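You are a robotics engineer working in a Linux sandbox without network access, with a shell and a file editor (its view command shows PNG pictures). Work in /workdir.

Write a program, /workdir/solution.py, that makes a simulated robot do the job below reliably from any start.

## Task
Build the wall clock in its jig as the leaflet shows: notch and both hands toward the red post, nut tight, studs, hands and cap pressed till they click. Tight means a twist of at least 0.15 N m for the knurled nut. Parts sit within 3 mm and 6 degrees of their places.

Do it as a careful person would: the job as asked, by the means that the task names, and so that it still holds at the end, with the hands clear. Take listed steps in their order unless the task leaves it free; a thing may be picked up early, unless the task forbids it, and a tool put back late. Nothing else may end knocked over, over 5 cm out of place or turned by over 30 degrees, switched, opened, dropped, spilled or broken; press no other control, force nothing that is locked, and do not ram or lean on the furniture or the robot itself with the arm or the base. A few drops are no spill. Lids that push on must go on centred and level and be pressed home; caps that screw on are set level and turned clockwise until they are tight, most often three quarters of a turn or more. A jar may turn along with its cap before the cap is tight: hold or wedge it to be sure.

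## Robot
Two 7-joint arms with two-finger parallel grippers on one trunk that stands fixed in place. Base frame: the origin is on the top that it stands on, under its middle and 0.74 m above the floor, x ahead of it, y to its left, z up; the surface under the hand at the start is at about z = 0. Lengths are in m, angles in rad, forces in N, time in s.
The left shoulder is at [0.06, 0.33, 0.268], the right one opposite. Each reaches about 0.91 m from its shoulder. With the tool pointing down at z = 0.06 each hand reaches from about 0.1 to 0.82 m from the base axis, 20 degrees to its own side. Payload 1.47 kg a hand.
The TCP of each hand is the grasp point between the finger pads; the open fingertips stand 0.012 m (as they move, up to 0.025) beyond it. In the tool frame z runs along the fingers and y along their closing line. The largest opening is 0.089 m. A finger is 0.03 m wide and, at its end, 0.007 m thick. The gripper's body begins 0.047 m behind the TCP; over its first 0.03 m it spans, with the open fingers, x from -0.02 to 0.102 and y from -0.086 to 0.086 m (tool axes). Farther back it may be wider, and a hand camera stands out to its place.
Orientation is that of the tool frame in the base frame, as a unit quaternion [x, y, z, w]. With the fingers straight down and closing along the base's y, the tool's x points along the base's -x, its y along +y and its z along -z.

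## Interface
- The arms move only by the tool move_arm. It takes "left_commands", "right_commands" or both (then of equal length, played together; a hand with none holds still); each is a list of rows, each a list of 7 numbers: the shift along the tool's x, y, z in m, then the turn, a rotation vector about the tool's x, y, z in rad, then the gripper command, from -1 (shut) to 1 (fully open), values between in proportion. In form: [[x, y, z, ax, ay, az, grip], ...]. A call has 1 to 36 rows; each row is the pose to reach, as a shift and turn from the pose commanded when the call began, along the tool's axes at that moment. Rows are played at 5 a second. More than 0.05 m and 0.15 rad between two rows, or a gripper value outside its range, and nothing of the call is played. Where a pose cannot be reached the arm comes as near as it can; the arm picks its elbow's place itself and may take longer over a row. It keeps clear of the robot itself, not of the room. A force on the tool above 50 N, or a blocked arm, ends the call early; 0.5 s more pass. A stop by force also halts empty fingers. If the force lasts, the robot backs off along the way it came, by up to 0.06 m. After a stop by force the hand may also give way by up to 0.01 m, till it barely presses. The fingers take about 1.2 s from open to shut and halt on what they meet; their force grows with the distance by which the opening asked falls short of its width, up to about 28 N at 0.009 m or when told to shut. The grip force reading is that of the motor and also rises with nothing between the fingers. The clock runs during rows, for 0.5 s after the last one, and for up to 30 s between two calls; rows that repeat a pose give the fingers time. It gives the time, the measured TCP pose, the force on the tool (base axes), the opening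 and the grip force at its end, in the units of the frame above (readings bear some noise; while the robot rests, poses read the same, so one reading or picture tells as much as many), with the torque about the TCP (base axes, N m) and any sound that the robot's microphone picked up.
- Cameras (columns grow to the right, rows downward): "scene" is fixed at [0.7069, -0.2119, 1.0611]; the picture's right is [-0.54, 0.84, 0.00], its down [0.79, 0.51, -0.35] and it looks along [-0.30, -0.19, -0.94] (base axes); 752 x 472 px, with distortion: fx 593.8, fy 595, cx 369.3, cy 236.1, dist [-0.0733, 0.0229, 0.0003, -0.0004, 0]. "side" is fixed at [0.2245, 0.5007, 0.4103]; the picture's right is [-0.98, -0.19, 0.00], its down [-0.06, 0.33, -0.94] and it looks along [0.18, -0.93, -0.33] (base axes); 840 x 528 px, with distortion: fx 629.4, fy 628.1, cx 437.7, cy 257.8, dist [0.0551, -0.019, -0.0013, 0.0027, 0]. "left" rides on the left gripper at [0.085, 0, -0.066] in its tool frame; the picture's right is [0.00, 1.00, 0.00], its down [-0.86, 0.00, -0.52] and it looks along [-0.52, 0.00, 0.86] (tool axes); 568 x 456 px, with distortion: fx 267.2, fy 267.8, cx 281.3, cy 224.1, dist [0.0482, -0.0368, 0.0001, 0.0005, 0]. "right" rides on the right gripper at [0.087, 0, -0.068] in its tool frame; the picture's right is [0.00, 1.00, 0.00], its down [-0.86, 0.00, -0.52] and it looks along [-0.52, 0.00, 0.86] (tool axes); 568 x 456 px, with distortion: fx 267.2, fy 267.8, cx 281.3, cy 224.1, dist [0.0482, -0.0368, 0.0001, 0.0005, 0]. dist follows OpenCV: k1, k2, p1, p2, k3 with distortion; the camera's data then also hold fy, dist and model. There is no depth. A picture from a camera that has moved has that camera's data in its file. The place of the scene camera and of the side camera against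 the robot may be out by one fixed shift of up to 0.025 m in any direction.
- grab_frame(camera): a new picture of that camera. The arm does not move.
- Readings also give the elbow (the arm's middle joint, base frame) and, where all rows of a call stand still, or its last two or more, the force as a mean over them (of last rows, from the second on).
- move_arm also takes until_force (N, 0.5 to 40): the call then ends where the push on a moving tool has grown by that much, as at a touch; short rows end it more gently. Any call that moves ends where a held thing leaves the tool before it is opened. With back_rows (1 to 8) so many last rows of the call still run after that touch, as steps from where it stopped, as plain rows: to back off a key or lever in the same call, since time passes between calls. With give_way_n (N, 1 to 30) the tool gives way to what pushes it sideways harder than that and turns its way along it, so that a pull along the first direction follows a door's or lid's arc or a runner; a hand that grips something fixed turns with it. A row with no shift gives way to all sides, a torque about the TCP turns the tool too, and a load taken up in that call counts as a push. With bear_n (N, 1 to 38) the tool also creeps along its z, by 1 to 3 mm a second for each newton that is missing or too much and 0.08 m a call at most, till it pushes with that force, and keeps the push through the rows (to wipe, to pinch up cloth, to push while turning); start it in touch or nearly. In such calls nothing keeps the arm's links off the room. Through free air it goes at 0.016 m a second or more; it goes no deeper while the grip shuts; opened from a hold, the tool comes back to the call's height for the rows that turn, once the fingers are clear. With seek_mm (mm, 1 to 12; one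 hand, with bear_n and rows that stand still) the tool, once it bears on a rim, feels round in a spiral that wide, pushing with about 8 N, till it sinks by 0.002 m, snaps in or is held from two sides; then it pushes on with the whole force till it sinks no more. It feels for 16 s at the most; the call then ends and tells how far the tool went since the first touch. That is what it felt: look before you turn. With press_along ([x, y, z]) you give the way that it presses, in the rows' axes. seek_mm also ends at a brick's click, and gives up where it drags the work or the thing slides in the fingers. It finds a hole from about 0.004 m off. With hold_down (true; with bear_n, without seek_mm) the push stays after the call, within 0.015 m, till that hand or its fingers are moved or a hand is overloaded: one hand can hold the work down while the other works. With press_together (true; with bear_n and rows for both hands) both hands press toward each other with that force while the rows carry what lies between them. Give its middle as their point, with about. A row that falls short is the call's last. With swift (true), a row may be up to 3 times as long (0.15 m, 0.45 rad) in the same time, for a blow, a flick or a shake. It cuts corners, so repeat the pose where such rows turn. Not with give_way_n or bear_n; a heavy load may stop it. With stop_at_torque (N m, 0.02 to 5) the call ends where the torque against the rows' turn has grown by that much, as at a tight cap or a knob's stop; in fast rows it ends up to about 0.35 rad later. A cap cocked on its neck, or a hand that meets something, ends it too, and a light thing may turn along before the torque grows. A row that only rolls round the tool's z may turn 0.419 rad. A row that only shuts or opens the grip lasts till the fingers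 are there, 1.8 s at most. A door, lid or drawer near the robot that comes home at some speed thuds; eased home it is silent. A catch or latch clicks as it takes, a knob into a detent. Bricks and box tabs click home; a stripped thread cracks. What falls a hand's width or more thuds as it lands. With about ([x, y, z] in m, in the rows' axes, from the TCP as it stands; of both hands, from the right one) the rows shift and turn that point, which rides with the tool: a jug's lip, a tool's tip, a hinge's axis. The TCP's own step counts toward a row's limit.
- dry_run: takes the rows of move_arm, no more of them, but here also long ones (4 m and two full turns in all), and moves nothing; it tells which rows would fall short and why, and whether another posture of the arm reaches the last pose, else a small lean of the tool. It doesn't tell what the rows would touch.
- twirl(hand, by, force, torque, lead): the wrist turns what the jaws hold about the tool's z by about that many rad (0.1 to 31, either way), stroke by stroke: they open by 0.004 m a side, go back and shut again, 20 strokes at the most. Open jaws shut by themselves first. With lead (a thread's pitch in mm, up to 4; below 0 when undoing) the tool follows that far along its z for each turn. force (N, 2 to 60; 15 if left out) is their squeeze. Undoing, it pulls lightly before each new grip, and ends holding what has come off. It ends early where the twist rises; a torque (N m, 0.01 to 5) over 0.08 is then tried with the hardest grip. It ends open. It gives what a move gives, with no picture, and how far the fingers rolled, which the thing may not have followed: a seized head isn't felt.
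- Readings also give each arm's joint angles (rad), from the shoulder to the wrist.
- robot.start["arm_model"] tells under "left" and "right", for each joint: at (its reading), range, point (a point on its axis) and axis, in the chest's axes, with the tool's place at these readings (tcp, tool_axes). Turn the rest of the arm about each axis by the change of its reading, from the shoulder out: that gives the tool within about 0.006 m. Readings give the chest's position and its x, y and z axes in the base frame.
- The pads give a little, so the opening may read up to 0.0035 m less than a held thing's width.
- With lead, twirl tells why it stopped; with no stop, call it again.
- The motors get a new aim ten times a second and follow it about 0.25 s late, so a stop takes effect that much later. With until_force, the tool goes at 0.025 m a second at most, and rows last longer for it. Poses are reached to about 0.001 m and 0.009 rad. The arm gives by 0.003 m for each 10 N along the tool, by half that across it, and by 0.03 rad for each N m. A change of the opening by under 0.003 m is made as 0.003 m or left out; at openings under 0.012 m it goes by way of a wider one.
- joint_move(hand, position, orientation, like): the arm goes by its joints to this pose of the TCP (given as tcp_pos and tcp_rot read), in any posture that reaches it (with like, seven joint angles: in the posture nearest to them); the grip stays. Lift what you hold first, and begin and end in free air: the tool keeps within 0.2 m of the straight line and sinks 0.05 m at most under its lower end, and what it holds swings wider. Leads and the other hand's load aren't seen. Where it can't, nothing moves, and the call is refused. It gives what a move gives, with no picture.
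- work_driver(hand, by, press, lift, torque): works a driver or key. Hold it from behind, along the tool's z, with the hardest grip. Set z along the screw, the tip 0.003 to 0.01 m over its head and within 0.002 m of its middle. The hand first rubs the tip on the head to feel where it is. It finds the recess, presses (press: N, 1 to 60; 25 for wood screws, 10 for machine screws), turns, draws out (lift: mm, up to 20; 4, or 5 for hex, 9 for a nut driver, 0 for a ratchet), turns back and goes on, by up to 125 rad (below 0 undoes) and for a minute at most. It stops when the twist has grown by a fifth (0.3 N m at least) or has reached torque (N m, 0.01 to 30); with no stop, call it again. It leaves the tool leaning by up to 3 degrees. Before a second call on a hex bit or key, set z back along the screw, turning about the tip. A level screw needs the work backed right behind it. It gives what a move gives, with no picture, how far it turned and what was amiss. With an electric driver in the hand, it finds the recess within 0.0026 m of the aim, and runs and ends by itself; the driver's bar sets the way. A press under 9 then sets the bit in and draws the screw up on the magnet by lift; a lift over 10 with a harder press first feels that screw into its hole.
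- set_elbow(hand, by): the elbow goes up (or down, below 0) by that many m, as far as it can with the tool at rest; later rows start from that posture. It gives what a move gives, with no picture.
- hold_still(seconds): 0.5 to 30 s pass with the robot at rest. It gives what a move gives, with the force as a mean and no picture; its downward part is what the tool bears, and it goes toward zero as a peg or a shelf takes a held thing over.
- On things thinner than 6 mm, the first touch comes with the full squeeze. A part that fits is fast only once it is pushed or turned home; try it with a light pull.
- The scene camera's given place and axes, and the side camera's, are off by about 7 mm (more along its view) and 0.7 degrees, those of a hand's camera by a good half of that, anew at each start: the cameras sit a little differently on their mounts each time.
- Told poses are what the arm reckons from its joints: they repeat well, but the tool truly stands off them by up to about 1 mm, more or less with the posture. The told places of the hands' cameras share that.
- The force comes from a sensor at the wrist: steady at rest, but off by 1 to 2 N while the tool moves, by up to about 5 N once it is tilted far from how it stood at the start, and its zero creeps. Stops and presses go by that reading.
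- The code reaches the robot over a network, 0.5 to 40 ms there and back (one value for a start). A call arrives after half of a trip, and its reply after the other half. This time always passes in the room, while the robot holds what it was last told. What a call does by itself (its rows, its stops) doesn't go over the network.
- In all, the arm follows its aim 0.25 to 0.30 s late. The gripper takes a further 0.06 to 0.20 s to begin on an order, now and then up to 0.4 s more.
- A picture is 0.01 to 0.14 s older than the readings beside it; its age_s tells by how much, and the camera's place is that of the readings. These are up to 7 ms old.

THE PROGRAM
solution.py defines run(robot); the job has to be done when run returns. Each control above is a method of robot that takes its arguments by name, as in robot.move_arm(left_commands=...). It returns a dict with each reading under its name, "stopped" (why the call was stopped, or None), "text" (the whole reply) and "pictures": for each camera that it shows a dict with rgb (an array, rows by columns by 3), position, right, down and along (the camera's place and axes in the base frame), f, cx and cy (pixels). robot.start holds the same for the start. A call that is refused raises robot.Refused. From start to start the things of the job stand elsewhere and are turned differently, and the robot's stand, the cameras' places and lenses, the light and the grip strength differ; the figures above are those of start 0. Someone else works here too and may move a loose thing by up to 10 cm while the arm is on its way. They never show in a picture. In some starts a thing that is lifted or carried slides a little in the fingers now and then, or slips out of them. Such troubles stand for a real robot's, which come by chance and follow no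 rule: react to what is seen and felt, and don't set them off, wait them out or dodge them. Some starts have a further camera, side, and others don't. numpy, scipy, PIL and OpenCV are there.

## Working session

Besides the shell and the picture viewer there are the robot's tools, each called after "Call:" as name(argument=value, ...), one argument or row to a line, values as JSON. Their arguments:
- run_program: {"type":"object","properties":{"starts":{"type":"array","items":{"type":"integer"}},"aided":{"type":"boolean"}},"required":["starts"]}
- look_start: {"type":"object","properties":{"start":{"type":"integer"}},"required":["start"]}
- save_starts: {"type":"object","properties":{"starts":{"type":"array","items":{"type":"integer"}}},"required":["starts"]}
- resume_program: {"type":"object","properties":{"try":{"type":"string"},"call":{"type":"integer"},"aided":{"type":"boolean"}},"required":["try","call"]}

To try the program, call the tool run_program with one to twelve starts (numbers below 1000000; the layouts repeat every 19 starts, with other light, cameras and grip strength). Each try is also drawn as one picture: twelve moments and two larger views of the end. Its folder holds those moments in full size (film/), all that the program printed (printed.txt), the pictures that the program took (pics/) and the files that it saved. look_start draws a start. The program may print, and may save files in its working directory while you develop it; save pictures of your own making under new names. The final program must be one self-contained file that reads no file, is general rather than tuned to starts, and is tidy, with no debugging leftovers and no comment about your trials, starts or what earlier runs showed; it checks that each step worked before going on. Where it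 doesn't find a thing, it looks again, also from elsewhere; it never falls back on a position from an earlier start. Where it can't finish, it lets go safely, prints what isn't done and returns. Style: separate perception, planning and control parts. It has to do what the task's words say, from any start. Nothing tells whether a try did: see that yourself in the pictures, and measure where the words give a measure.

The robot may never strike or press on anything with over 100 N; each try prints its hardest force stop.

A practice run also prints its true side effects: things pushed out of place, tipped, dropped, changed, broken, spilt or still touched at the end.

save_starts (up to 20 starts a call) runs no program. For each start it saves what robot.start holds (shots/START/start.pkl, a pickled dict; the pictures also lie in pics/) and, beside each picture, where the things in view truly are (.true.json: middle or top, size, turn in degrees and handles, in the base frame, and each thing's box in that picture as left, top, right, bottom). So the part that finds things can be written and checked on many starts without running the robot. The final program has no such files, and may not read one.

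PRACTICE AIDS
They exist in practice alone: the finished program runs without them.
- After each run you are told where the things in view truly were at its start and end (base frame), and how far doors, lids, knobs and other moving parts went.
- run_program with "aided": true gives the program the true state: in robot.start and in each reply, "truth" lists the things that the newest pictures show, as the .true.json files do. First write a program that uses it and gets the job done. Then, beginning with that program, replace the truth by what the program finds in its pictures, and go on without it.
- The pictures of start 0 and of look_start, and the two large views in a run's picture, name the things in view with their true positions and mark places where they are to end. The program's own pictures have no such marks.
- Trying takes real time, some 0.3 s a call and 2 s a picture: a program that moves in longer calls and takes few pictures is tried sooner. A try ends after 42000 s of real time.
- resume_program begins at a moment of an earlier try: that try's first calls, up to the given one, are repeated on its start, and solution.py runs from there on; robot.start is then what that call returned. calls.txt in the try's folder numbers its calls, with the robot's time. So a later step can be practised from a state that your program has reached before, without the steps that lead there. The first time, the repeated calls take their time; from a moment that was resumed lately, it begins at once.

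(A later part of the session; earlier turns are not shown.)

```bash
cd /workdir && cat src/34_grasps.py src/40_control.py src/60_debug.py
```

```text
# ----------------------------------------------------------------------------------------------------------------------
# Grasps
# ----------------------------------------------------------------------------------------------------------------------

TIP = fingertip(0.015)
ALL_ROUND = np.arange(12) * np.pi / 6
PAD_END = TIP - 0.002
STUD_OFFSET = -0.0115  # a stud is held at the pads' edge, so that its pin stands clear of the fingers


@dataclass
class Grasp:
    tool: np.ndarray
    width: float  # of the part between the pads
    gap: float = 0.011  # by how much more the jaws are open before they shut
    cost: float = 0.0
    spare: float = 0.001  # the fingertips feel for what the part lies on and stay this far off it; None if they don't
    from_above: bool = False  # whether the hand comes straight down rather than along its fingers

    @property
    def way(self):
        return -Z if self.from_above else self.tool[:3, 2]

    def back(self, distance):
        return shifted(self.tool, -distance * self.way)

    def chain(self):
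        """Above the part, and at the part with enough lift for the clearance from its support not to count."""
        return [self.back(0.025), shifted(self.tool, 0.0025 * Z)]

    def following(self, old, new):
        """The grasp after its part has turned out to lie at the new pose rather than the old one."""
        tool = turned(self.tool, old[:3, 3], turn_of(new @ inverse(old)) * Z)
        return replace(self, tool=shifted(tool, (new - old)[:3, 3] * (1, 1, 0)))


def fingers_at(point, yaw, lean=0.0, offset=0.0):
    """The tool pose that has a point between the fingertips, `offset` from their middle toward the camera."""
    return hand_down(point, yaw, lean) @ make_pose((-offset, 0, -TIP))


def lowest_corner(tool):
    return place(tool, [(-FINGER_HALF_WIDTH, 0, TIP), (FINGER_HALF_WIDTH, 0, TIP)])[:, 2].min()


def squared(held):
    """The pose of a part in the tool frame once the pads have centred it and turned its flanks to themselves."""
    axis, side = held[:3, 2], Y * np.sign(held[1, 1] + 1e-9)
    if abs(axis[1]) > 0.7:
        return held
    axis = unit(axis * (1, 0, 1))
    return make_pose(held[:3, 3] * (1, 0, 1), np.array([np.cross(side, axis), side, axis]).T)


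def part_grasps(part, pose, solids):
    """The grasps of a flat part, however it lies, that bring the pads far enough down its edges.

    The pads end short of the fingertips, so on a bare surface only the corners of far-leaning fingers get a hold."""
    solids = [solid for solid in solids if solid.distance(pose[:3, 3]) < 0.3]
    width, gap = 2 * part.radius, 0.012
    balls = np.r_[gripper_balls(width + gap), gripper_balls(width)]
    if part.blade:
        yaws = np.arctan2(-pose[0, 1], pose[1, 1]) + ALL_ROUND[::6]
    else:
        yaws = yaw_of(pose) + ALL_ROUND if abs(pose[2, 2]) > 0.98 else np.arctan2(pose[1, 2], pose[0, 2]) + ALL_ROUND[::6]
    slants = ((0.0, 0.0), (-0.2, -0.009), (0.2, 0.009), (-0.6, -0.013), (0.6, 0.013), (-1.15, -0.0214))
    sinks = np.linspace(0, max(part.height / 2 - part.tips, 0.0025), 13)
    grasps = []
    for (rank, x), yaw, (lean, offset) in itertools.product(enumerate(part.grips), yaws, slants):
        edge = place(pose, x * X + np.linspace(0, part.height, 21)[:, None] * Z)
        tool = fingers_at(edge[10], yaw, lean, offset)
        tool = shifted(tool, (edge[10, 2] - lowest_corner(tool)) * Z)
        centres = place(tool, balls[:, :3]) - np.r_[-0.02, -0.01, sinks][:, None, None] * Z
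        free = int(np.cumprod((distance_to(solids, centres) - balls[:, 3]).min(1) > -0.0005).sum()) - 2
        if free > 0:
            tool, grounded = shifted(tool, -sinks[free - 1] * Z), free < len(sinks)
            across, _, along = place(inverse(tool), edge).T
            hold = part.height * np.mean((np.abs(across) < FINGER_HALF_WIDTH) & (along < PAD_END))
            if hold > 0.0006:
                cost = 2.2 * abs(lean) ** 0.5 + 1500 * max(0.0018 - hold, 0) + 0.5 * grounded + 0.2 * rank
                grasps.append(Grasp(tool, width, gap, cost, 0.0 if grounded else None, True))
    return sorted(grasps, key=lambda grasp: grasp.cost)[:40]


def mounting_grasps(item, level):
    """The grasps in which a loose part can be mounted; there are none if it lies the wrong way."""
    foot = item.centre * (1, 1, 0) + (level + 0.001) * Z
    if item.body is STUD_BODY:
        tools = [fingers_at(foot, np.arctan2(item.axis[1], item.axis[0]), 0, STUD_OFFSET)] if abs(item.axis[2]) < 0.15 else []
    else:
        tools = [fingers_at(foot + 0.001 * Z, yaw) for yaw in ALL_ROUND] if item.axis[2] > 0.98 else []
    return [Grasp(tool, item.body.width) for tool in tools]


def bites(item):
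    """The ways for the jaws to shut on a loose part: yaws, turns away from them, line of touch, width and cost."""
    body, along = item.body, np.arctan2(item.axis[1], item.axis[0])
    flank = place(item.pose, np.linspace(0, body.height, 21)[:, None] * Z)
    if abs(item.axis[2]) > 0.97:
        yield [0.0], np.arange(48) * np.pi / 24, flank, body.width, np.zeros(48)
    else:
        turns = np.array([0, -0.2, 0.2, -0.4, 0.4] if body is STUD_BODY else [0.0])
        yield [along, along + np.pi], turns, flank, body.width, 2 * np.abs(turns)
    if body is STUD_BODY and abs(item.axis[2]) < 0.15:
        ends = place(item.pose, (body.height - STUD_PIN) / 2 * Z) + np.linspace(-0.002, 0.002, 9)[:, None] * Z
        yield [along - np.pi / 2, along + np.pi / 2], np.zeros(1), ends, body.height + STUD_PIN, np.full(1, 0.8)


def shifting_grasps(item, level, gap, solids, count=60):
    """The best grasps of any kind, the jaws open by `gap` more than the part is wide, that keep the gripper clear."""
    solids = [solid for solid in solids if solid.distance(item.centre) < 0.3]
    best_offset = STUD_OFFSET if item.body is STUD_BODY and abs(item.axis[2]) > 0.97 else 0.0
    grasps = []
    for yaws, turns, touch, width, turn_costs in bites(item):
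        middle, balls = touch.mean(0), gripper_balls(width + gap)
        spins = np.array([turned(np.eye(4), middle, turn * Z) for turn in turns])
        for yaw, lean, offset, lift in itertools.product(yaws, np.arange(-3, 4) * 0.3,
                                                         (0, -0.006, 0.006, -0.0105, 0.0105, -0.013, 0.013), (0.001, 0.003, 0.005)):
            tool = fingers_at(middle, yaw, lean, offset)
            tool = tool @ make_pose(Z * (lowest_corner(tool) - level - lift) / np.cos(lean))
            x, _, z = place(inverse(tool), touch).T
            hold = np.linalg.norm(touch[-1] - touch[0]) * np.mean((np.abs(x) < FINGER_HALF_WIDTH - 0.002) & (z < PAD_END))
            if hold > 0.0035:
                tools = spins @ tool
                centres = np.einsum("nab,mb->nma", tools[:, :3, :3], balls[:, :3]) + tools[:, None, :3, 3] + 0.0025 * Z
                clearances = (distance_to(solids, centres) - balls[:, 3]).min(1)
                costs = (0.8 * abs(lean) + 25 * abs(offset - best_offset) + 150 * max(0.007 - hold, 0) + turn_costs
                         + 400 * np.maximum(0.003 - clearances, 0))
                grasps += [Grasp(tools[index], width, gap, costs[index]) for index in np.flatnonzero(clearances > 0.0002)]
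    chosen = {}
    for grasp in sorted(grasps, key=lambda grasp: grasp.cost):
        chosen.setdefault(tuple(np.round(2.5 * grasp.tool[:3, ::2]).flat), grasp)
    return list(chosen.values())[:count]


def setting_down(body, held):
    """Tool poses, best first, that set a part down at the origin so that it comes to rest the right way."""
    options = []
    for lean in np.arange(-23, 19) * 0.05:
        tool = hand_down(np.zeros(3), 0.0, lean)
        tool = shifted(tool, -place(tool @ held, body.middle))
        underside, upness = body.underside(tool @ held), np.arccos(abs((tool @ held)[2, 2]))
        floor = min(underside, lowest_corner(tool))
        tilt = max(np.pi / 2 - upness - 0.45 * (abs(held[2, 2]) > 0.8), 0) if body is STUD_BODY else upness
        options.append((6 * tilt + 150 * (underside - floor) + 0.1 * abs(lean), shifted(tool, -floor * Z)))
    return [tool for _, tool in sorted(options, key=lambda option: option[0])[:2]]


@dataclass
class Pinch:
    """A way to take the face by its rim: at an angle from the notch, with the tool's y up (1) or down (-1)."""
    angle: float
    side: int

    OPENING, DEPTH, PITCH, TILT, CARRY = 0.018, 0.016, np.radians(22), np.radians(8), 0.122

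    def tool(self, face, pitch=0.0, depth=DEPTH):
        out, up = heading(self.angle), self.side * Z
        rim = out * FACE_RADIUS - FACE_THICKNESS / 2 * Z
        flat = make_pose(rim + out * (TIP - depth), np.array([np.cross(out, up), up, -out]).T)
        return face @ turned(flat, rim, pitch * np.cross(out, Z))

    def scoop(self, face, share):
        """The stand is too low for a level hand, so the hand comes in pitched and tips the face up to meet it."""
        out = heading(self.angle)
        tipped = face @ turned(np.eye(4), -out * STAND_RADIUS - FACE_THICKNESS * Z, share * self.TILT * np.cross(out, Z))
        return self.tool(tipped, (1 - share) * self.PITCH)

    def chain(self, face, seat):
        """From before the face on its stand to behind the face on its seat."""
        lifted, over = (shifted(pose, (self.CARRY - pose[2, 3]) * Z) for pose in (face, seat))
        halfway = flat_pose(*(lifted + over)[:2, 3] / 2, yaw_of(lifted + over), self.CARRY)
        return [self.tool(face, self.PITCH, -0.015), self.scoop(face, 0), self.scoop(face, 1),
                self.tool(lifted), self.tool(halfway), *self.ending(seat)]

    def ending(self, seat):
        """Over the seat, on it, and drawn back from it."""
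        face = shifted(seat, FACE_THICKNESS * Z)
        return [self.tool(shifted(face, (self.CARRY - face[2, 3]) * Z)), self.tool(face), self.tool(face, depth=-0.008)]


def notch_hook(face, turn, height, side, flip):
    """The tool pose that has one finger of the jaws, open by 0.05, in the notch of a face turned on its stand."""
    return face @ flat_pose(0, 0, turn) @ hand_down((0.1095, side * 0.0285, fingertip(0.05) + height), flip)


class HoleSearch:
    """Works out how a held part is off from the places and heights at which it was stopped on its way down.

    Each barrier is given by the height of its top, its x in the part's frame and the play that the part has on it."""

    def __init__(self, barriers, spreads):
        self.barriers = sorted(barriers, reverse=True)
        random = np.random.default_rng(0)
        self.errors = random.normal(size=(4000, 3)) * spreads * random.choice([1, 2, 4], (4000, 1))
        self.weights = np.exp(-0.3 * np.linalg.norm(self.errors / np.maximum(spreads, 1e-9), axis=1))

    def is_through(self, height):
        return height < self.barriers[-1][0] - 0.0025

    def explains(self, height):
        return any(abs(top - height) < 0.0018 for top, _, _ in self.barriers)

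    def chances(self, offsets):
        """For each barrier, error and offset (x, y, yaw), the chance of passing."""
        x, y, yaw = np.moveaxis(self.errors + np.asarray(offsets)[..., None, :], -1, 0)
        return np.array([0.5 + 0.47 * np.tanh((play + 0.0002 - np.hypot(x, y + arm * yaw)) / 0.0003) for _, arm, play in self.barriers])

    def stopped(self, offset, height):
        """Takes a stop into account and tells the offset to try next."""
        index = int(np.argmin([abs(top - height) for top, _, _ in self.barriers]))
        chances = self.chances(offset)
        self.weights = self.weights * chances[:index].prod(0) * (1 - chances[index])
        self.weights /= self.weights.sum()
        trials = -self.errors[np.random.default_rng(0).choice(len(self.errors), 150, p=self.weights)]
        return trials[np.argmax(self.chances(trials).prod(0) @ self.weights)]


def shaft_barriers(hole, seat):
    """The steps of the shaft that a part with this hole has to pass."""
    return [(top, 0.0, max(hole - radius, 0.0003)) for radius, top in SHAFT_STEPS if top > seat + 0.002]


# ======================================================================================================================
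# Control
# ======================================================================================================================

class Arm:
    """Moves one arm and keeps its latest readings."""

    def __init__(self, robot, side):
        self.robot, self.side = robot, side
        self.reply = robot.start
        self.kinematics = Kinematics(robot.start, side)
        self.planner = Planner(self.kinematics)
        self.aim = self.pose
        self.grip = self.grip_for(self.opening)
        self.snaps = 0  # how many have been heard
        self.lost_load = False

    @property
    def pose(self):
        return make_pose(self.reading("tcp_pos"), Rotation.from_quat(self.reading("tcp_rot")).as_matrix())

    @property
    def posture(self):
        return self.reading("joint angles")

    @property
    def opening(self):
        return float(self.reading("gripper_width"))

    @property
    def force(self):
        return self.reading("wrist_force")

    def reading(self, name):
        return np.array(self.reply[f"{self.side}_{name}"], float)

    @staticmethod
    def grip_for(opening):
        return float(np.clip(2 * opening / FULL_OPENING - 1, -1, 1))

    def call(self, control, aim, **arguments):
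        """Runs a control and keeps track of the commanded pose, from which the next rows count."""
        _LOG['calls'] += 1  #DBG
        self.reply = getattr(self.robot, control)(**arguments)
        _LOG['t'] = self.reply['t']  #DBG
        self.snaps += "snap" in str(self.reply.get("heard"))
        self.lost_load |= "left the tool" in str(self.reply["stopped"])
        miss = np.eye(4) if aim is None else inverse(aim) @ self.pose
        off_course = np.linalg.norm(miss[:3, 3]) > 0.0016 or np.linalg.norm(turn_of(miss)) > 0.02
        self.aim = self.pose if aim is None or off_course else aim
        log('   ', control, {k: v for k, v in arguments.items() if 'commands' not in k and k not in ('position', 'orientation', 'like', 'hand')} or '', 'p', mm(self.pose[:3, 3]), 'OFF %s %.3f' % (mm(miss[:3, 3]), np.linalg.norm(turn_of(miss))) if off_course else '', 'F', self.force, 'w', mm(self.opening), ' | '.join(l for l in self.reply['text'].split('\n') if not l.startswith(('t:', 'left_', 'right_', 'chest')) and 'joints allow' not in l))  #DBG
        if 'hook' in _LOG: _LOG['hook'](self)  #DBG
        return self.reply

    def rows(self, poses):
        steps = inverse(self.aim) @ np.array(poses)
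        return {f"{self.side}_commands": [[*map(float, step[:3, 3]), *map(float, turn_of(step)), self.grip] for step in steps]}

    def play(self, poses, **options):
        """Passes the poses, one a row."""
        return self.call("move_arm", poses[-1], **self.rows(poses), **options)

    def can_pass(self, poses):
        """Whether the robot itself expects to get through these poses from where it stands."""
        _LOG['calls'] += 1  #DBG
        text = self.robot.dry_run(**self.rows(poses))["text"]
        if "would fall short" in text: log('DRY', text[text.find('would fall'):][:200])  #DBG
        return "would fall short" not in text

    def line(self, target, stride=0.03, swing=0.12, about=(0, 0, 0)):
        """Poses that lead from the commanded pose to the target while the tool's point `about` goes straight."""
        start, end = self.aim @ make_pose(about), target @ make_pose(about)
        step = inverse(start) @ end
        shift, turn = step[:3, 3], turn_of(step)
        count = int(np.ceil(max(np.linalg.norm(shift) / stride, np.linalg.norm(turn) / swing, 1)))
        count = max(min(count, 34), int(np.linalg.norm(shift) / 0.04) + 1, int(np.linalg.norm(turn) / 0.13) + 1)
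        return [start @ make_pose(shift * share, turn * share) @ make_pose(-np.array(about))
                for share in np.arange(1, count + 1) / count]

    def move(self, target, stride=0.03, swing=0.12, about=(0, 0, 0), rest=0, **options):
        """Goes straight to the target pose and tells whether it got there."""
        poses = self.line(target, stride, swing, about)
        reply = self.play(poses + poses[-1:] * rest, **options)
        return not reply["stopped"] and np.linalg.norm(self.pose[:3, 3] - target[:3, 3]) < 0.003

    def shift(self, shift, **options):
        return self.move(shifted(self.aim, shift), **options)

    def settle(self, target, away, tolerance=0.00025, about=(0, 0, 0)):
        """Comes up to the target from `away` again and again until the tool's point `about` lands squarely on it."""
        axis, wanted = unit(away), place(target, about)
        aim = target
        for attempt in range(8):
            self.play(self.line(shifted(aim, away)) + [aim, aim])
            miss = place(self.pose, about) - wanted
            across = miss - axis * (miss @ axis)
            if np.linalg.norm(across) < tolerance * (1 + attempt / 6) or self.lost_load:
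                break
            aim = shifted(aim, -across * (0.8 if np.linalg.norm(across) > 0.0006 else 0.35))
        return miss

    def touch(self, shift, force=3.0, stride=0.001):
        """Feels along the shift and tells whether it met something."""
        target = shifted(self.aim, shift)
        start = self.aim
        touched = bool(self.play(self.line(target, stride), until_force=force)["stopped"])
        if touched:
            way = unit(shift)
            self.aim = shifted(start, way * ((self.pose[:3, 3] - start[:3, 3]) @ way))
        return touched

    def press(self, force, travel):
        """Bears down from a touch, step by step and without sideways load, then eases off.

        It ends at a snap, at the force, or when the tool has sunk by `travel`."""
        start, unloaded = self.aim, self.force
        compliance = self.kinematics.compliance(self.posture)
        load, snaps = np.zeros(3), self.snaps
        for _ in range(20):
            aim = shifted(self.aim, compliance @ (load * (0.7, 0.7, 0) - 4 * Z))
            reply = self.play([aim] * 3)
            load, snapped = self.force - unloaded, self.snaps > snaps
            log('  press', load, mm(self.pose[:3, 3] - start[:3, 3]), snapped)  #DBG
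            if reply["stopped"]:
                break
            self.aim = aim
            if snapped or load[2] > force or start[2, 3] - self.pose[2, 3] > travel:
                break
        self.move(start, stride=0.005)

    def seek(self):
        """Lets the tool feel round for a hole on whose rim its load stands."""
        self.play([self.aim] * 3, bear_n=5, seek_mm=3, press_along=[*map(float, -self.aim[2, :3])])
        self.aim = self.pose

    def set_opening(self, opening):
        self.grip = self.grip_for(opening)
        self.play([self.aim])

    def wait(self, seconds=0.6):
        self.call("hold_still", self.aim, seconds=seconds)

    def follow(self, route, target):
        """Passes the postures of a route by joint moves and ends at the target pose; a refused leg is halved."""
        stops = []
        for first, last in zip(route, route[1:]):
            ends = self.kinematics.forward(np.linspace(first, last, 5))[:, :3, 3]
            length = np.linalg.norm(np.diff(ends, axis=0), axis=1).sum()
            sag = min(ends[0, 2], ends[-1, 2]) - ends[:, 2].min()
            count = int(max(length / 0.4, np.abs(last - first)[:6].max() / 1.3, min(sag / 0.02, 2))) + 1
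            stops += list(np.linspace(first, last, count + 1)[1:])
        for _ in range(len(stops) + 30):
            pose = self.kinematics.forward(stops[0])[0] if len(stops) > 1 else target
            try:
                self.call("joint_move", pose, hand=self.side, position=[*map(float, pose[:3, 3])],
                          orientation=[*map(float, Rotation.from_matrix(pose[:3, :3]).as_quat())],
                          like=[*map(float, stops[0])])
            except self.robot.Refused as refusal:
                log('refused', refusal, self.posture, stops[0])  #DBG
                if np.abs(stops[0] - self.posture).max() < 0.15:
                    return False
                stops.insert(0, (stops[0] + self.posture) / 2)
                continue
            stray = np.abs(self.posture - stops.pop(0)).max()
            if stray > 0.25: log('POSTURE differs', stray, self.posture)  #DBG
            if self.reply["stopped"] or (stops and stray > 0.6):
                return False
            if not stops:
                return True
        return False

    def picture(self, camera=None):
        camera = camera or self.side
        _LOG['calls'] += 1  #DBG
        self.grabbed = self.robot.grab_frame(camera=camera)  #DBG
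        return self.grabbed["pictures"][camera]  #DBG
        return self.robot.grab_frame(camera=camera)["pictures"][camera]


def _snap(rig, name):  #DBG
    a = rig.arm; r = a.grabbed; cam = next(iter(r['pictures'])); _LOG['truth'] = r.get('truth')  #DBG
    ld = rig.load  #DBG
    pickle.dump({'pic': dict(r['pictures'][cam]), 'tool': a.pose if cam == a.side else None, 'tool_': a.pose, 'w': a.opening, 'truth': r.get('truth'), 'q': a.posture, 'mount': rig.mount if cam == a.side else np.eye(4), 'jig': rig.bench.jig, 'shaft': rig.bench.shaft, 'load': ld and (ld.thing.name, ld.held)}, open('%04d_%s.pkl' % (_LOG['calls'], name), 'wb'))  #DBG
_NAMES = {'hanger': ('steel hanger', (.021, 0, .001)), 'rubber washer': ('rubber washer', (0, 0, .0015)), 'brass washer': ('brass washer', (0, 0, .001)), 'nut': ('knurled nut', (0, 0, .0045)), 'hour hand': ('short hour hand', (.018, 0, .0035)), 'minute hand': ('long minute hand', (.028, 0, .0035)), 'cap': ('white cap', (0, 0, .0055)), 'stud': ('hour stud', (0, 0, .002)), 'face': ('poured clock face', (0, 0, -.003)), 'clock face': ('poured clock face', (0, 0, .003))}  #DBG
def _tell(rig, thing, pose):  #DBG
    name, off = _NAMES[getattr(thing, 'name', thing)]; c = place(pose, off)  #DBG
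    ts = [t for t in _LOG.get('truth') or [] if t['name'] == name]  #DBG
    if not ts: return log('    TRUTH', name, 'not shown') if _LOG.get('truth') is not None else None  #DBG
    t = min(ts, key=lambda t: np.linalg.norm(t['centre'] - c)); d = np.array(t['centre']) - c  #DBG
    log('    TRUTH', name, 'minus expected: tool', mm(d @ rig.arm.pose[:3, :3]).round(1), 'jig', mm(d @ rig.bench.jig[:3, :3]).round(1), 'yaw', round(np.degrees(wrap(np.radians(t['yaw'] + 90) - yaw_of(pose)))), 'tilt', t['tilt'], round(np.degrees(np.arccos(np.clip(pose[2, 2], -1, 1)))), t['foot_top_z'])  #DBG
def _watch_over(job):  #DBG
    def hook(a):  #DBG
        if a is not job.arm: return  #DBG
        c, r = a.kinematics.balls(a.posture, np.zeros((0, 4))); b = job.bench; s = b.room() + b.things()  #DBG
        g = np.array([x.distance(c[0]) - r for x in s]); i, j = np.unravel_index(g.argmin(), g.shape)  #DBG
        if g.min() < 0.004: log('LINK CLOSE', mm(g.min()), 'solid', i, 'ball', j, a.posture)  #DBG
    def peek(name):  #DBG
        job.arm.picture('scene' if job.rig.load and job.rig.load.thing is FACE else None); _snap(job.rig, name)  #DBG
        if job.rig.load: _tell(job.rig, job.rig.load.thing, job.rig.load_pose)  #DBG
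    _LOG['hook'] = hook; _LOG['peek'] = peek  #DBG
def _save(job, number, name):  #DBG
    log('STEP', number, name)  #DBG
    names = {id(v): k for k, v in globals().items() if isinstance(v, (Part, Body)) or (isinstance(v, type) and v.__module__ == Job.__module__)}  #DBG
    names[id(job.robot)] = 'robot'  #DBG
    class P(pickle.Pickler):  #DBG
        def persistent_id(s, o): return names.get(id(o))  #DBG
    if job.arm is None: return  #DBG
    reply = job.arm.reply; job.arm.grabbed = None; job.arm.reply = {k: v for k, v in reply.items() if k != 'pictures'}  #DBG
    with open('state_%02d.pk' % number, 'wb') as f: P(f).dump((job, number, _LOG['calls']))  #DBG
def _restore(robot, path):  #DBG
    class U(pickle.Unpickler):  #DBG
        def persistent_load(s, k): return robot if k == 'robot' else globals()[k]  #DBG
    job, _LOG['from'], _LOG['calls'] = U(open(path, 'rb')).load(); _watch_over(job); job.arm.planner = Planner(job.arm.kinematics)  #DBG
    return job  #DBG
def run(robot):  #DBG
    _watch(2400)  #DBG
    try:  #DBG
        job = _restore(robot, RESUME) if 'RESUME' in globals() else Job(robot)  #DBG
        for shortfall in job.build(): print('Not done:', shortfall); log('NOT DONE', shortfall)  #DBG
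        log('END'); job.arm.picture('scene'); _snap(job.rig, 'end')  #DBG
    except BaseException: log(traceback.format_exc()); print('EXC')  #DBG
```

```bash
cd /workdir && cat src/20_perception.py
```

```text
# ======================================================================================================================
# Perception
# ======================================================================================================================

class View:
    """A picture and the camera that took it. `mount` corrects the camera's told place; `tool` is the hand it rides on."""

    def __init__(self, picture, mount=np.eye(4), tool=None, opening=FULL_OPENING):
        self.image = np.asarray(picture["rgb"], np.float32)
        self.size = np.array(self.image.shape[1::-1])
        axes = np.array([picture["right"], picture["down"], picture["along"]], float).T
        self.told = make_pose(picture["position"], Rotation.from_matrix(axes).as_matrix())
        self.pose = self.told @ mount
        self.focal = np.array([picture["f"], picture.get("fy", picture["f"])], float)
        self.centre = np.array([picture["cx"], picture["cy"]], float)
        self.distortion = np.array(picture.get("dist", np.zeros(5)), float)
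        self.tool, self.opening = tool, opening

    @property
    def eye(self):
        return self.pose[:3, 3]

    def moved_to(self, tool):
        """The same hand camera with the tool elsewhere, to tell beforehand what it would see."""
        view = copy.copy(self)
        view.tool, view.pose = tool, tool @ inverse(self.tool) @ self.pose
        return view

    def remounted(self, mount):
        view = copy.copy(self)
        view.pose = self.told @ mount
        return view

    def project(self, points, pose=None):
        """Pixels of points in the base frame; those behind or far beside the camera land outside the picture."""
        pose = self.pose if pose is None else pose
        local = (np.asarray(points, float) - pose[:3, 3]) @ pose[:3, :3]
        depth = np.maximum(local[..., 2], np.hypot(local[..., 0], local[..., 1]) / 1.7 + 1e-9)
        x, y = local[..., 0] / depth, local[..., 1] / depth
        k1, k2, p1, p2, k3 = self.distortion
        square = x * x + y * y
        capped = np.minimum(square, 1.9)
        radial = 1 + capped * (k1 + capped * (k2 + capped * k3))
        return np.stack([x * radial + 2 * p1 * x * y + p2 * (square + 2 * x * x),
                         y * radial + 2 * p2 * x * y + p1 * (square + 2 * y * y)], -1) * self.focal + self.centre

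    def rays(self, pixels):
        pixels = np.asarray(pixels, float)
        flat = cv2.undistortPoints(((pixels - self.centre) / self.focal).reshape(-1, 1, 2), np.eye(3), self.distortion)
        return unit(np.c_[flat.reshape(-1, 2), np.ones(len(flat))] @ self.pose[:3, :3].T).reshape(*pixels.shape[:-1], 3)

    def on_level(self, pixels, height):
        rays = self.rays(pixels)
        return self.eye + rays * ((height - self.eye[2]) / np.minimum(rays[..., 2], -1e-6))[..., None]

    def scale(self, point):
        """Pixels per metre at a point."""
        return self.focal[0] / max((point - self.eye) @ self.pose[:3, 2], 0.02)

    @cached_property
    def cues(self):
        return colour_cues(self)

    def on_grid(self, cue, points, cell):
        """A colour cue at the points of a grid, averaged over cells of this size."""
        blur = 0.3 * cell * self.focal[0] / max(self.eye[2] * 1.2, 0.1)
        return sample(cv2.GaussianBlur(self.cues[cue], (0, 0), blur), self.project(points))

    def open_area(self, margin=0.002):
        """1 where the gripper does not stand in the picture, else 0."""
        area = np.ones(self.image.shape[:2], np.float32)
        if self.tool is not None:
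            balls = gripper_balls(self.opening)
            balls = balls[(balls[:, 2] > -0.08) & (balls[:, 0] < 0.03)]
            centres = place(self.tool, balls[:, :3])
            for centre, pixel, radius in zip(centres, self.project(centres), balls[:, 3]):
                cv2.circle(area, tuple(np.round(pixel).astype(int).tolist()),
                           int(1.1 * (radius + margin) * self.scale(centre)), 0, -1)
        return area

    def sees(self, points, solids, margin=0.002, growth=-0.0003):
        """Which points lie in the picture, with neither the gripper nor a solid in front."""
        points = np.asarray(points, float)
        return (sample(self.open_area(margin), self.project(points)) > 0.99) & ~hidden(solids, self.eye, points, growth)


def sample(image, pixels):
    """Interpolated values of an image at pixels of any shape; 0 outside."""
    flat = np.asarray(pixels, np.float32).reshape(-1, 2)
    padded = np.pad(flat, ((0, -len(flat) % 512), (0, 0))).reshape(-1, 512, 2) if len(flat) else np.zeros((1, 1, 2), "f")
    values = cv2.remap(image, padded, None, cv2.INTER_LINEAR, borderMode=cv2.BORDER_CONSTANT)
    return values.reshape(-1, *image.shape[2:])[:len(flat)].reshape(*np.shape(pixels)[:-1], *image.shape[2:])


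# ----------------------------------------------------------------------------------------------------------------------
# Fitting the edges of a known shape to pictures
# ----------------------------------------------------------------------------------------------------------------------

class Outline:
    """The edges of a shape, in the shape's own frame."""

    def __init__(self, spacing):
        self.spacing = spacing
        self.fixed, self.columns = [], []

    def line(self, start, end):
        start, end = np.array(start, float), np.array(end, float)
        count = max(2, int(np.linalg.norm(end - start) / self.spacing))
        shares = (np.arange(count)[:, None] + 0.5) / count
        self.fixed.append((start + shares * (end - start), np.tile(unit(end - start), (count, 1))))
        return self

    def polygon(self, corners, z):
        for start, end in zip(corners, [*corners[1:], corners[0]]):
            self.line((*start, z), (*end, z))
        return self

    def rectangle(self, low, high, z):
        return self.polygon([(low[0], low[1]), (high[0], low[1]), (high[0], high[1]), (low[0], high[1])], z)

    def circle(self, centre, radius, z, start=0.0, end=2 * np.pi):
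        count = max(int(radius * (end - start) / self.spacing), int(2.6 * (end - start)), 2)
        angles = start + (np.arange(count) + 0.5) / count * (end - start)
        cos, sin = np.cos(angles), np.sin(angles)
        self.fixed.append((np.c_[centre[0] + radius * cos, centre[1] + radius * sin, 0 * cos + z], np.c_[-sin, cos, 0 * cos]))
        return self

    def column(self, centre, radius, low, high):
        """The two sides of an upright cylinder, which depend on where it is seen from."""
        self.columns.append((np.array([*centre, 0.0]), radius, low, high))
        return self

    def seen_from(self, eye):
        """Points on the edges and their directions; every edge runs counter-clockwise round what it bounds."""
        parts = list(self.fixed)
        for centre, radius, low, high in self.columns:
            away = (eye - centre)[:2]
            if np.linalg.norm(away) > 2 * radius:
                count = max(3, int(2 * (high - low) / self.spacing))
                heights = low + (np.arange(count)[:, None] + 0.5) / count * (high - low)
                for side in (-1, 1):
                    yaw = np.arctan2(away[1], away[0]) + side * np.arccos(radius / np.linalg.norm(away))
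                    parts.append((centre + radius * heading(yaw) + heights * Z, np.tile(side * Z, (count, 1))))
        self.ids = np.concatenate([np.full(len(p[0]), i) for i, p in enumerate(parts)])  #DBG
        return np.concatenate([part[0] for part in parts]), np.concatenate([part[1] for part in parts])


class Edges:
    """The visible edge points of an outline in one view, and where the picture shows them."""

    def __init__(self, view, outline, pose, solids, image=None, margin=0.002):
        points, directions = outline.seen_from(place(inverse(pose), view.eye))
        seen = view.sees(place(pose, points), solids, margin)
        self.view, self.points, self.directions = view, points[seen], directions[seen]
        self.image = view.image if image is None else image
        self.found = self.normals = self.weights = None
        self.ids = outline.ids[seen]  #DBG

    def contrast(self, pixels, normals):
        """The step in colour across edges with these normals."""
        along = normals[..., ::-1] * (1, -1)
        step = sum(sample(self.image, pixels + 0.75 * normals + slide * along)
                   - sample(self.image, pixels - 0.75 * normals + slide * along) for slide in (-1.0, 0.0, 1.0)) / 3
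        inside = np.all((pixels > 2) & (pixels < self.view.size - 3), -1)
        return (np.maximum(step, 0) if self.image.ndim == 2 else np.linalg.norm(step, axis=-1)) * inside

    def projected(self, pose, camera=None):
        pixels = self.view.project(place(pose, self.points), camera)
        along = self.view.project(place(pose, self.points + 1e-4 * self.directions), camera) - pixels + 1e-9
        return pixels, unit(along[:, ::-1] * (1, -1))

    def best_shift(self, pose, reach):
        """The shift in the picture, of at most `reach` pixels, at which the edges match best, and that match."""
        pixels, normals = self.projected(pose)
        steps = np.arange(-reach, reach + 0.1, 1.0 if reach < 12 else 1.5)
        shifts = np.stack(np.meshgrid(steps, steps), -1).reshape(-1, 1, 2)
        every = slice(None, None, len(pixels) // 200 + 1)
        match = np.minimum(self.contrast(pixels[every] + shifts, normals[every]), 14).mean(1)
        return shifts[np.argmax(match), 0], match.max()

    def search(self, pose, reach, camera=None, shift=0.0):
        """Looks across each edge point, `reach` pixels either way, for the nearest clear edge."""
        pixels, self.normals = self.projected(pose, camera)
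        pixels = pixels + shift
        offsets = np.arange(-reach - 0.5, reach + 0.6, 0.5)
        strength = self.contrast(pixels[:, None] + offsets[:, None] * self.normals[:, None], self.normals[:, None])
        left, middle, right = strength[:, :-2], strength[:, 1:-1], strength[:, 2:]
        merit = np.sqrt(middle) * ((middle >= left) & (middle > right)) * np.exp(-0.5 * (offsets[1:-1] / reach) ** 2)
        rows, best = np.arange(len(pixels)), np.argmax(merit, 1)
        left, middle, right = left[rows, best], middle[rows, best], right[rows, best]
        fine = np.clip((right - left) / np.maximum(2 * middle - left - right, 1e-6) / 2, -0.5, 0.5)
        self.found = pixels + (offsets[1:-1][best] + 0.5 * fine)[:, None] * self.normals
        self.weights = np.clip((middle - 3) / 14, 0, 1) * (merit[rows, best] > 0)

    def errors(self, pose, camera=None):
        return ((self.view.project(place(pose, self.points), camera) - self.found) * self.normals).sum(1)

    def support(self, pose, camera=None, within=0.8):
        """The share of the edge points that the picture bears out."""
        return float(np.mean((np.abs(self.errors(pose, camera)) < within) & (self.weights > 0.2))) if len(self.points) else 0.0


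def refine(edge_sets, model, spreads, reaches=(4, 2.5, 1.5), shifts=None):
    """Finds the parameters for which `model` (parameters, index of the view -> pose, camera pose) fits the edges.

    `spreads` tells how far each parameter is likely to be from 0."""
    spreads = np.array(spreads, float)
    values = np.zeros(len(spreads))
    for stage, reach in enumerate(reaches):
        for index, edges in enumerate(edge_sets):
            pose, camera = model(values * spreads, index)
            edges.search(pose, reach, camera, shifts[index] if shifts and not stage else 0.0)
        weights = np.concatenate([edges.weights for edges in edge_sets])

        def errors(trial):
            return np.concatenate([edges.errors(*model(trial * spreads, index)) for index, edges in enumerate(edge_sets)])

        for iteration in range(5):
            error = errors(values)
            if iteration in (0, 2):
                slope = np.stack([errors(values + 1e-3 * step) - error for step in np.eye(len(values))], 1) / 1e-3
            tolerance = 0.3 * reach if stage or iteration or not shifts else 1e3
            trust = 2.0 * weights / (1 + (error / tolerance) ** 2)
            values -= np.linalg.solve(slope.T @ (slope * trust[:, None]) + np.eye(len(values)), slope.T @ (trust * error) + values)
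    return values * spreads


def fit_outline(views, outline, guess, solids=(), spreads=(0.004, 0.004, 0.001, 0.001, 0.001, 0.05), reach=0, filter=None,
                reaches=(4, 2.5, 1.5), margin=0.002):
    """The pose near the guess at which an outline fits the views, and the share of its edges that was found."""
    edge_sets = [Edges(view, outline, guess, solids, filter and filter(view), margin) for view in views]
    edge_sets = [edges for edges in edge_sets if len(edges.points) >= 8]
    if not edge_sets:
        return guess, 0.0
    shifts = [edges.best_shift(guess, reach)[0] for edges in edge_sets] if reach else None
    change = refine(edge_sets, lambda p, index: (guess @ make_pose(p[:3], p[3:]), None), spreads, reaches, shifts)
    pose = guess @ make_pose(change[:3], change[3:])
    _LOG['edges'] = (edge_sets, pose)  #DBG
    return pose, float(np.average([edges.support(pose) for edges in edge_sets], weights=[len(e.points) for e in edge_sets]))


def jig_outline():
    outline = Outline(0.004).rectangle(PLATE_LOW, PLATE_HIGH, PLATE_HIGH[2])
    for half in (HOUSING_HALF, POCKET_HALF):
        outline.rectangle((-half, -half), (half, half), HOUSING_TOP)
    for post in POSTS:
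        outline.circle(post, POST_RADIUS, POST_TOP).column(post, POST_RADIUS, 0.02, POST_TOP - 0.002)
    return outline.column(RED_POST, RED_POST_RADIUS, 0.015, RED_POST_TOP - 0.002)


def board_outline():
    outline = Outline(0.004).rectangle(np.negative(BOARD_HALF), BOARD_HALF, BOARD_TOP)
    for hole in BOARD_HOLES:
        outline.circle(hole, 0.0028, BOARD_TOP)
    for (x, y), half in RIDGES:
        for side, end in itertools.product((-1, 1), repeat=2):
            outline.line((x + end * 0.011, y + side * half, RIDGE_TOP), (x + end * 0.018, y + side * half, RIDGE_TOP))
    return outline


def disc_outline():
    return Outline(0.004).circle((0, 0), FACE_RADIUS, 0)


def face_outline():
    """The edges of the clock face; its frame lies in its top, with x toward the notch."""
    outline = Outline(0.004).circle((0, 0), FACE_RADIUS, 0, 0.07, 2 * np.pi - 0.07)
    outline.spacing = 0.0015
    for hole in STUD_HOLES:
        outline.circle(hole, 0.0056, 0).circle(hole, 0.0031, 0)
    corners = [(FACE_RADIUS, NOTCH_HALF_WIDTH, 0), (NOTCH_ROOT, NOTCH_HALF_WIDTH, 0),
               (NOTCH_ROOT, -NOTCH_HALF_WIDTH, 0), (FACE_RADIUS, -NOTCH_HALF_WIDTH, 0)]
    for start, end in zip(corners, corners[1:]):
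        outline.line(start, end)
    return outline


def part_outline(part):
    outline = Outline(0.0012)
    if part is not CAP:
        outline.circle((0, 0), part.hole, part.height)
    if part is not HANGER:
        outline.circle((0, 0), part.radius, part.height)
    for (start, end), side in itertools.product(zip(part.blade, part.blade[1:]), (-1, 1)):
        start, end = (np.array([x, side * y, 0.0018]) for x, y in (start, end))
        if part is HANGER:
            if start[1] == end[1]:
                outline.line(start, end)
        elif start[0] > 0:
            outline.line(start + max(0.009 - start[0], 0) * unit(end - start), end)
    if part is HANGER:
        outline.circle((0.042, 0), 0.0033, part.height)
        for x in (part.blade[0][0], part.blade[-1][0]):
            outline.line((x, -0.004, part.height), (x, 0.004, part.height))
    return outline


def locate_shaft(views, guess, stack, solids):
    """The shaft's foot, from the steps that stand out above the parts stacked on it, and the share of edges found."""
    outline, steps, low = Outline(0.0008), [], stack
    for radius, top in SHAFT_STEPS:
        if top > low + 0.002:
            outline.column((0, 0), radius, max(low, top - 0.012) + 0.0007, top - 0.0007).circle((0, 0), radius, top)
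            steps.append(Column(guess[:2, 3], radius, low, top))
            low = top
    return fit_outline(views, outline, guess, [*solids, *steps], (0.0015, 0.0015, 0.0007, 1e-6, 1e-6, 1e-6), 4, reaches=(2.5, 1.5, 1.5))


def best_turn(views, outline, pose, turns, reach, solids=lambda pose: ()):
    """The pose, turned about its z by one of the angles, at which an outline matches best within `reach` pixels."""
    def match(trial):
        edge_sets = [Edges(view, outline, trial, solids(trial), margin=0.008) for view in views]
        return sum(edges.best_shift(trial, reach)[1] for edges in edge_sets if len(edges.points) >= 8)

    return max((pose @ flat_pose(0, 0, turn) for turn in turns), key=match)


def calibrate(views, jig, reaches=(27, 9, 0)):
    """The hand camera's correction and the jig's pose, from views of the jig with the wrist turned in various ways."""
    mount = inverse(views[0].told) @ views[0].pose
    for reach in reaches:
        edge_sets = [Edges(view, jig_outline(), jig, jig_solids(jig), margin=0.008 if reach else 0.003) for view in views]
        edge_sets = [edges for edges in edge_sets if len(edges.points) >= 60]
        if len(edge_sets) < 3:
            return mount, jig, 0.0
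        shifts = [edges.best_shift(jig, reach)[0] for edges in edge_sets] if reach else None

        def model(p, index):
            camera = edge_sets[index].view.told @ mount @ make_pose(p[:3], p[3:6])
            return jig @ flat_pose(*p[6:9]), shifted(camera, p[9 + 3 * index:12 + 3 * index])

        spreads = [0.006] * 3 + [0.008] * 3 + [0.01, 0.01, 0.05] + [0.0002] * 3 * len(edge_sets)
        change = refine(edge_sets, model, spreads, (6, 4, 3) if reach else (3, 2, 1.5), shifts)
        support = np.mean([edges.support(*model(change, index)) for index, edges in enumerate(edge_sets)])
        _LOG['calib'] = (edge_sets, [model(change, i) for i in range(len(edge_sets))], change)  #DBG
        mount, jig = mount @ make_pose(change[:3], change[3:6]), jig @ flat_pose(*change[6:9])
        for view in views:
            view.pose = view.told @ mount
    return mount, jig, support
```

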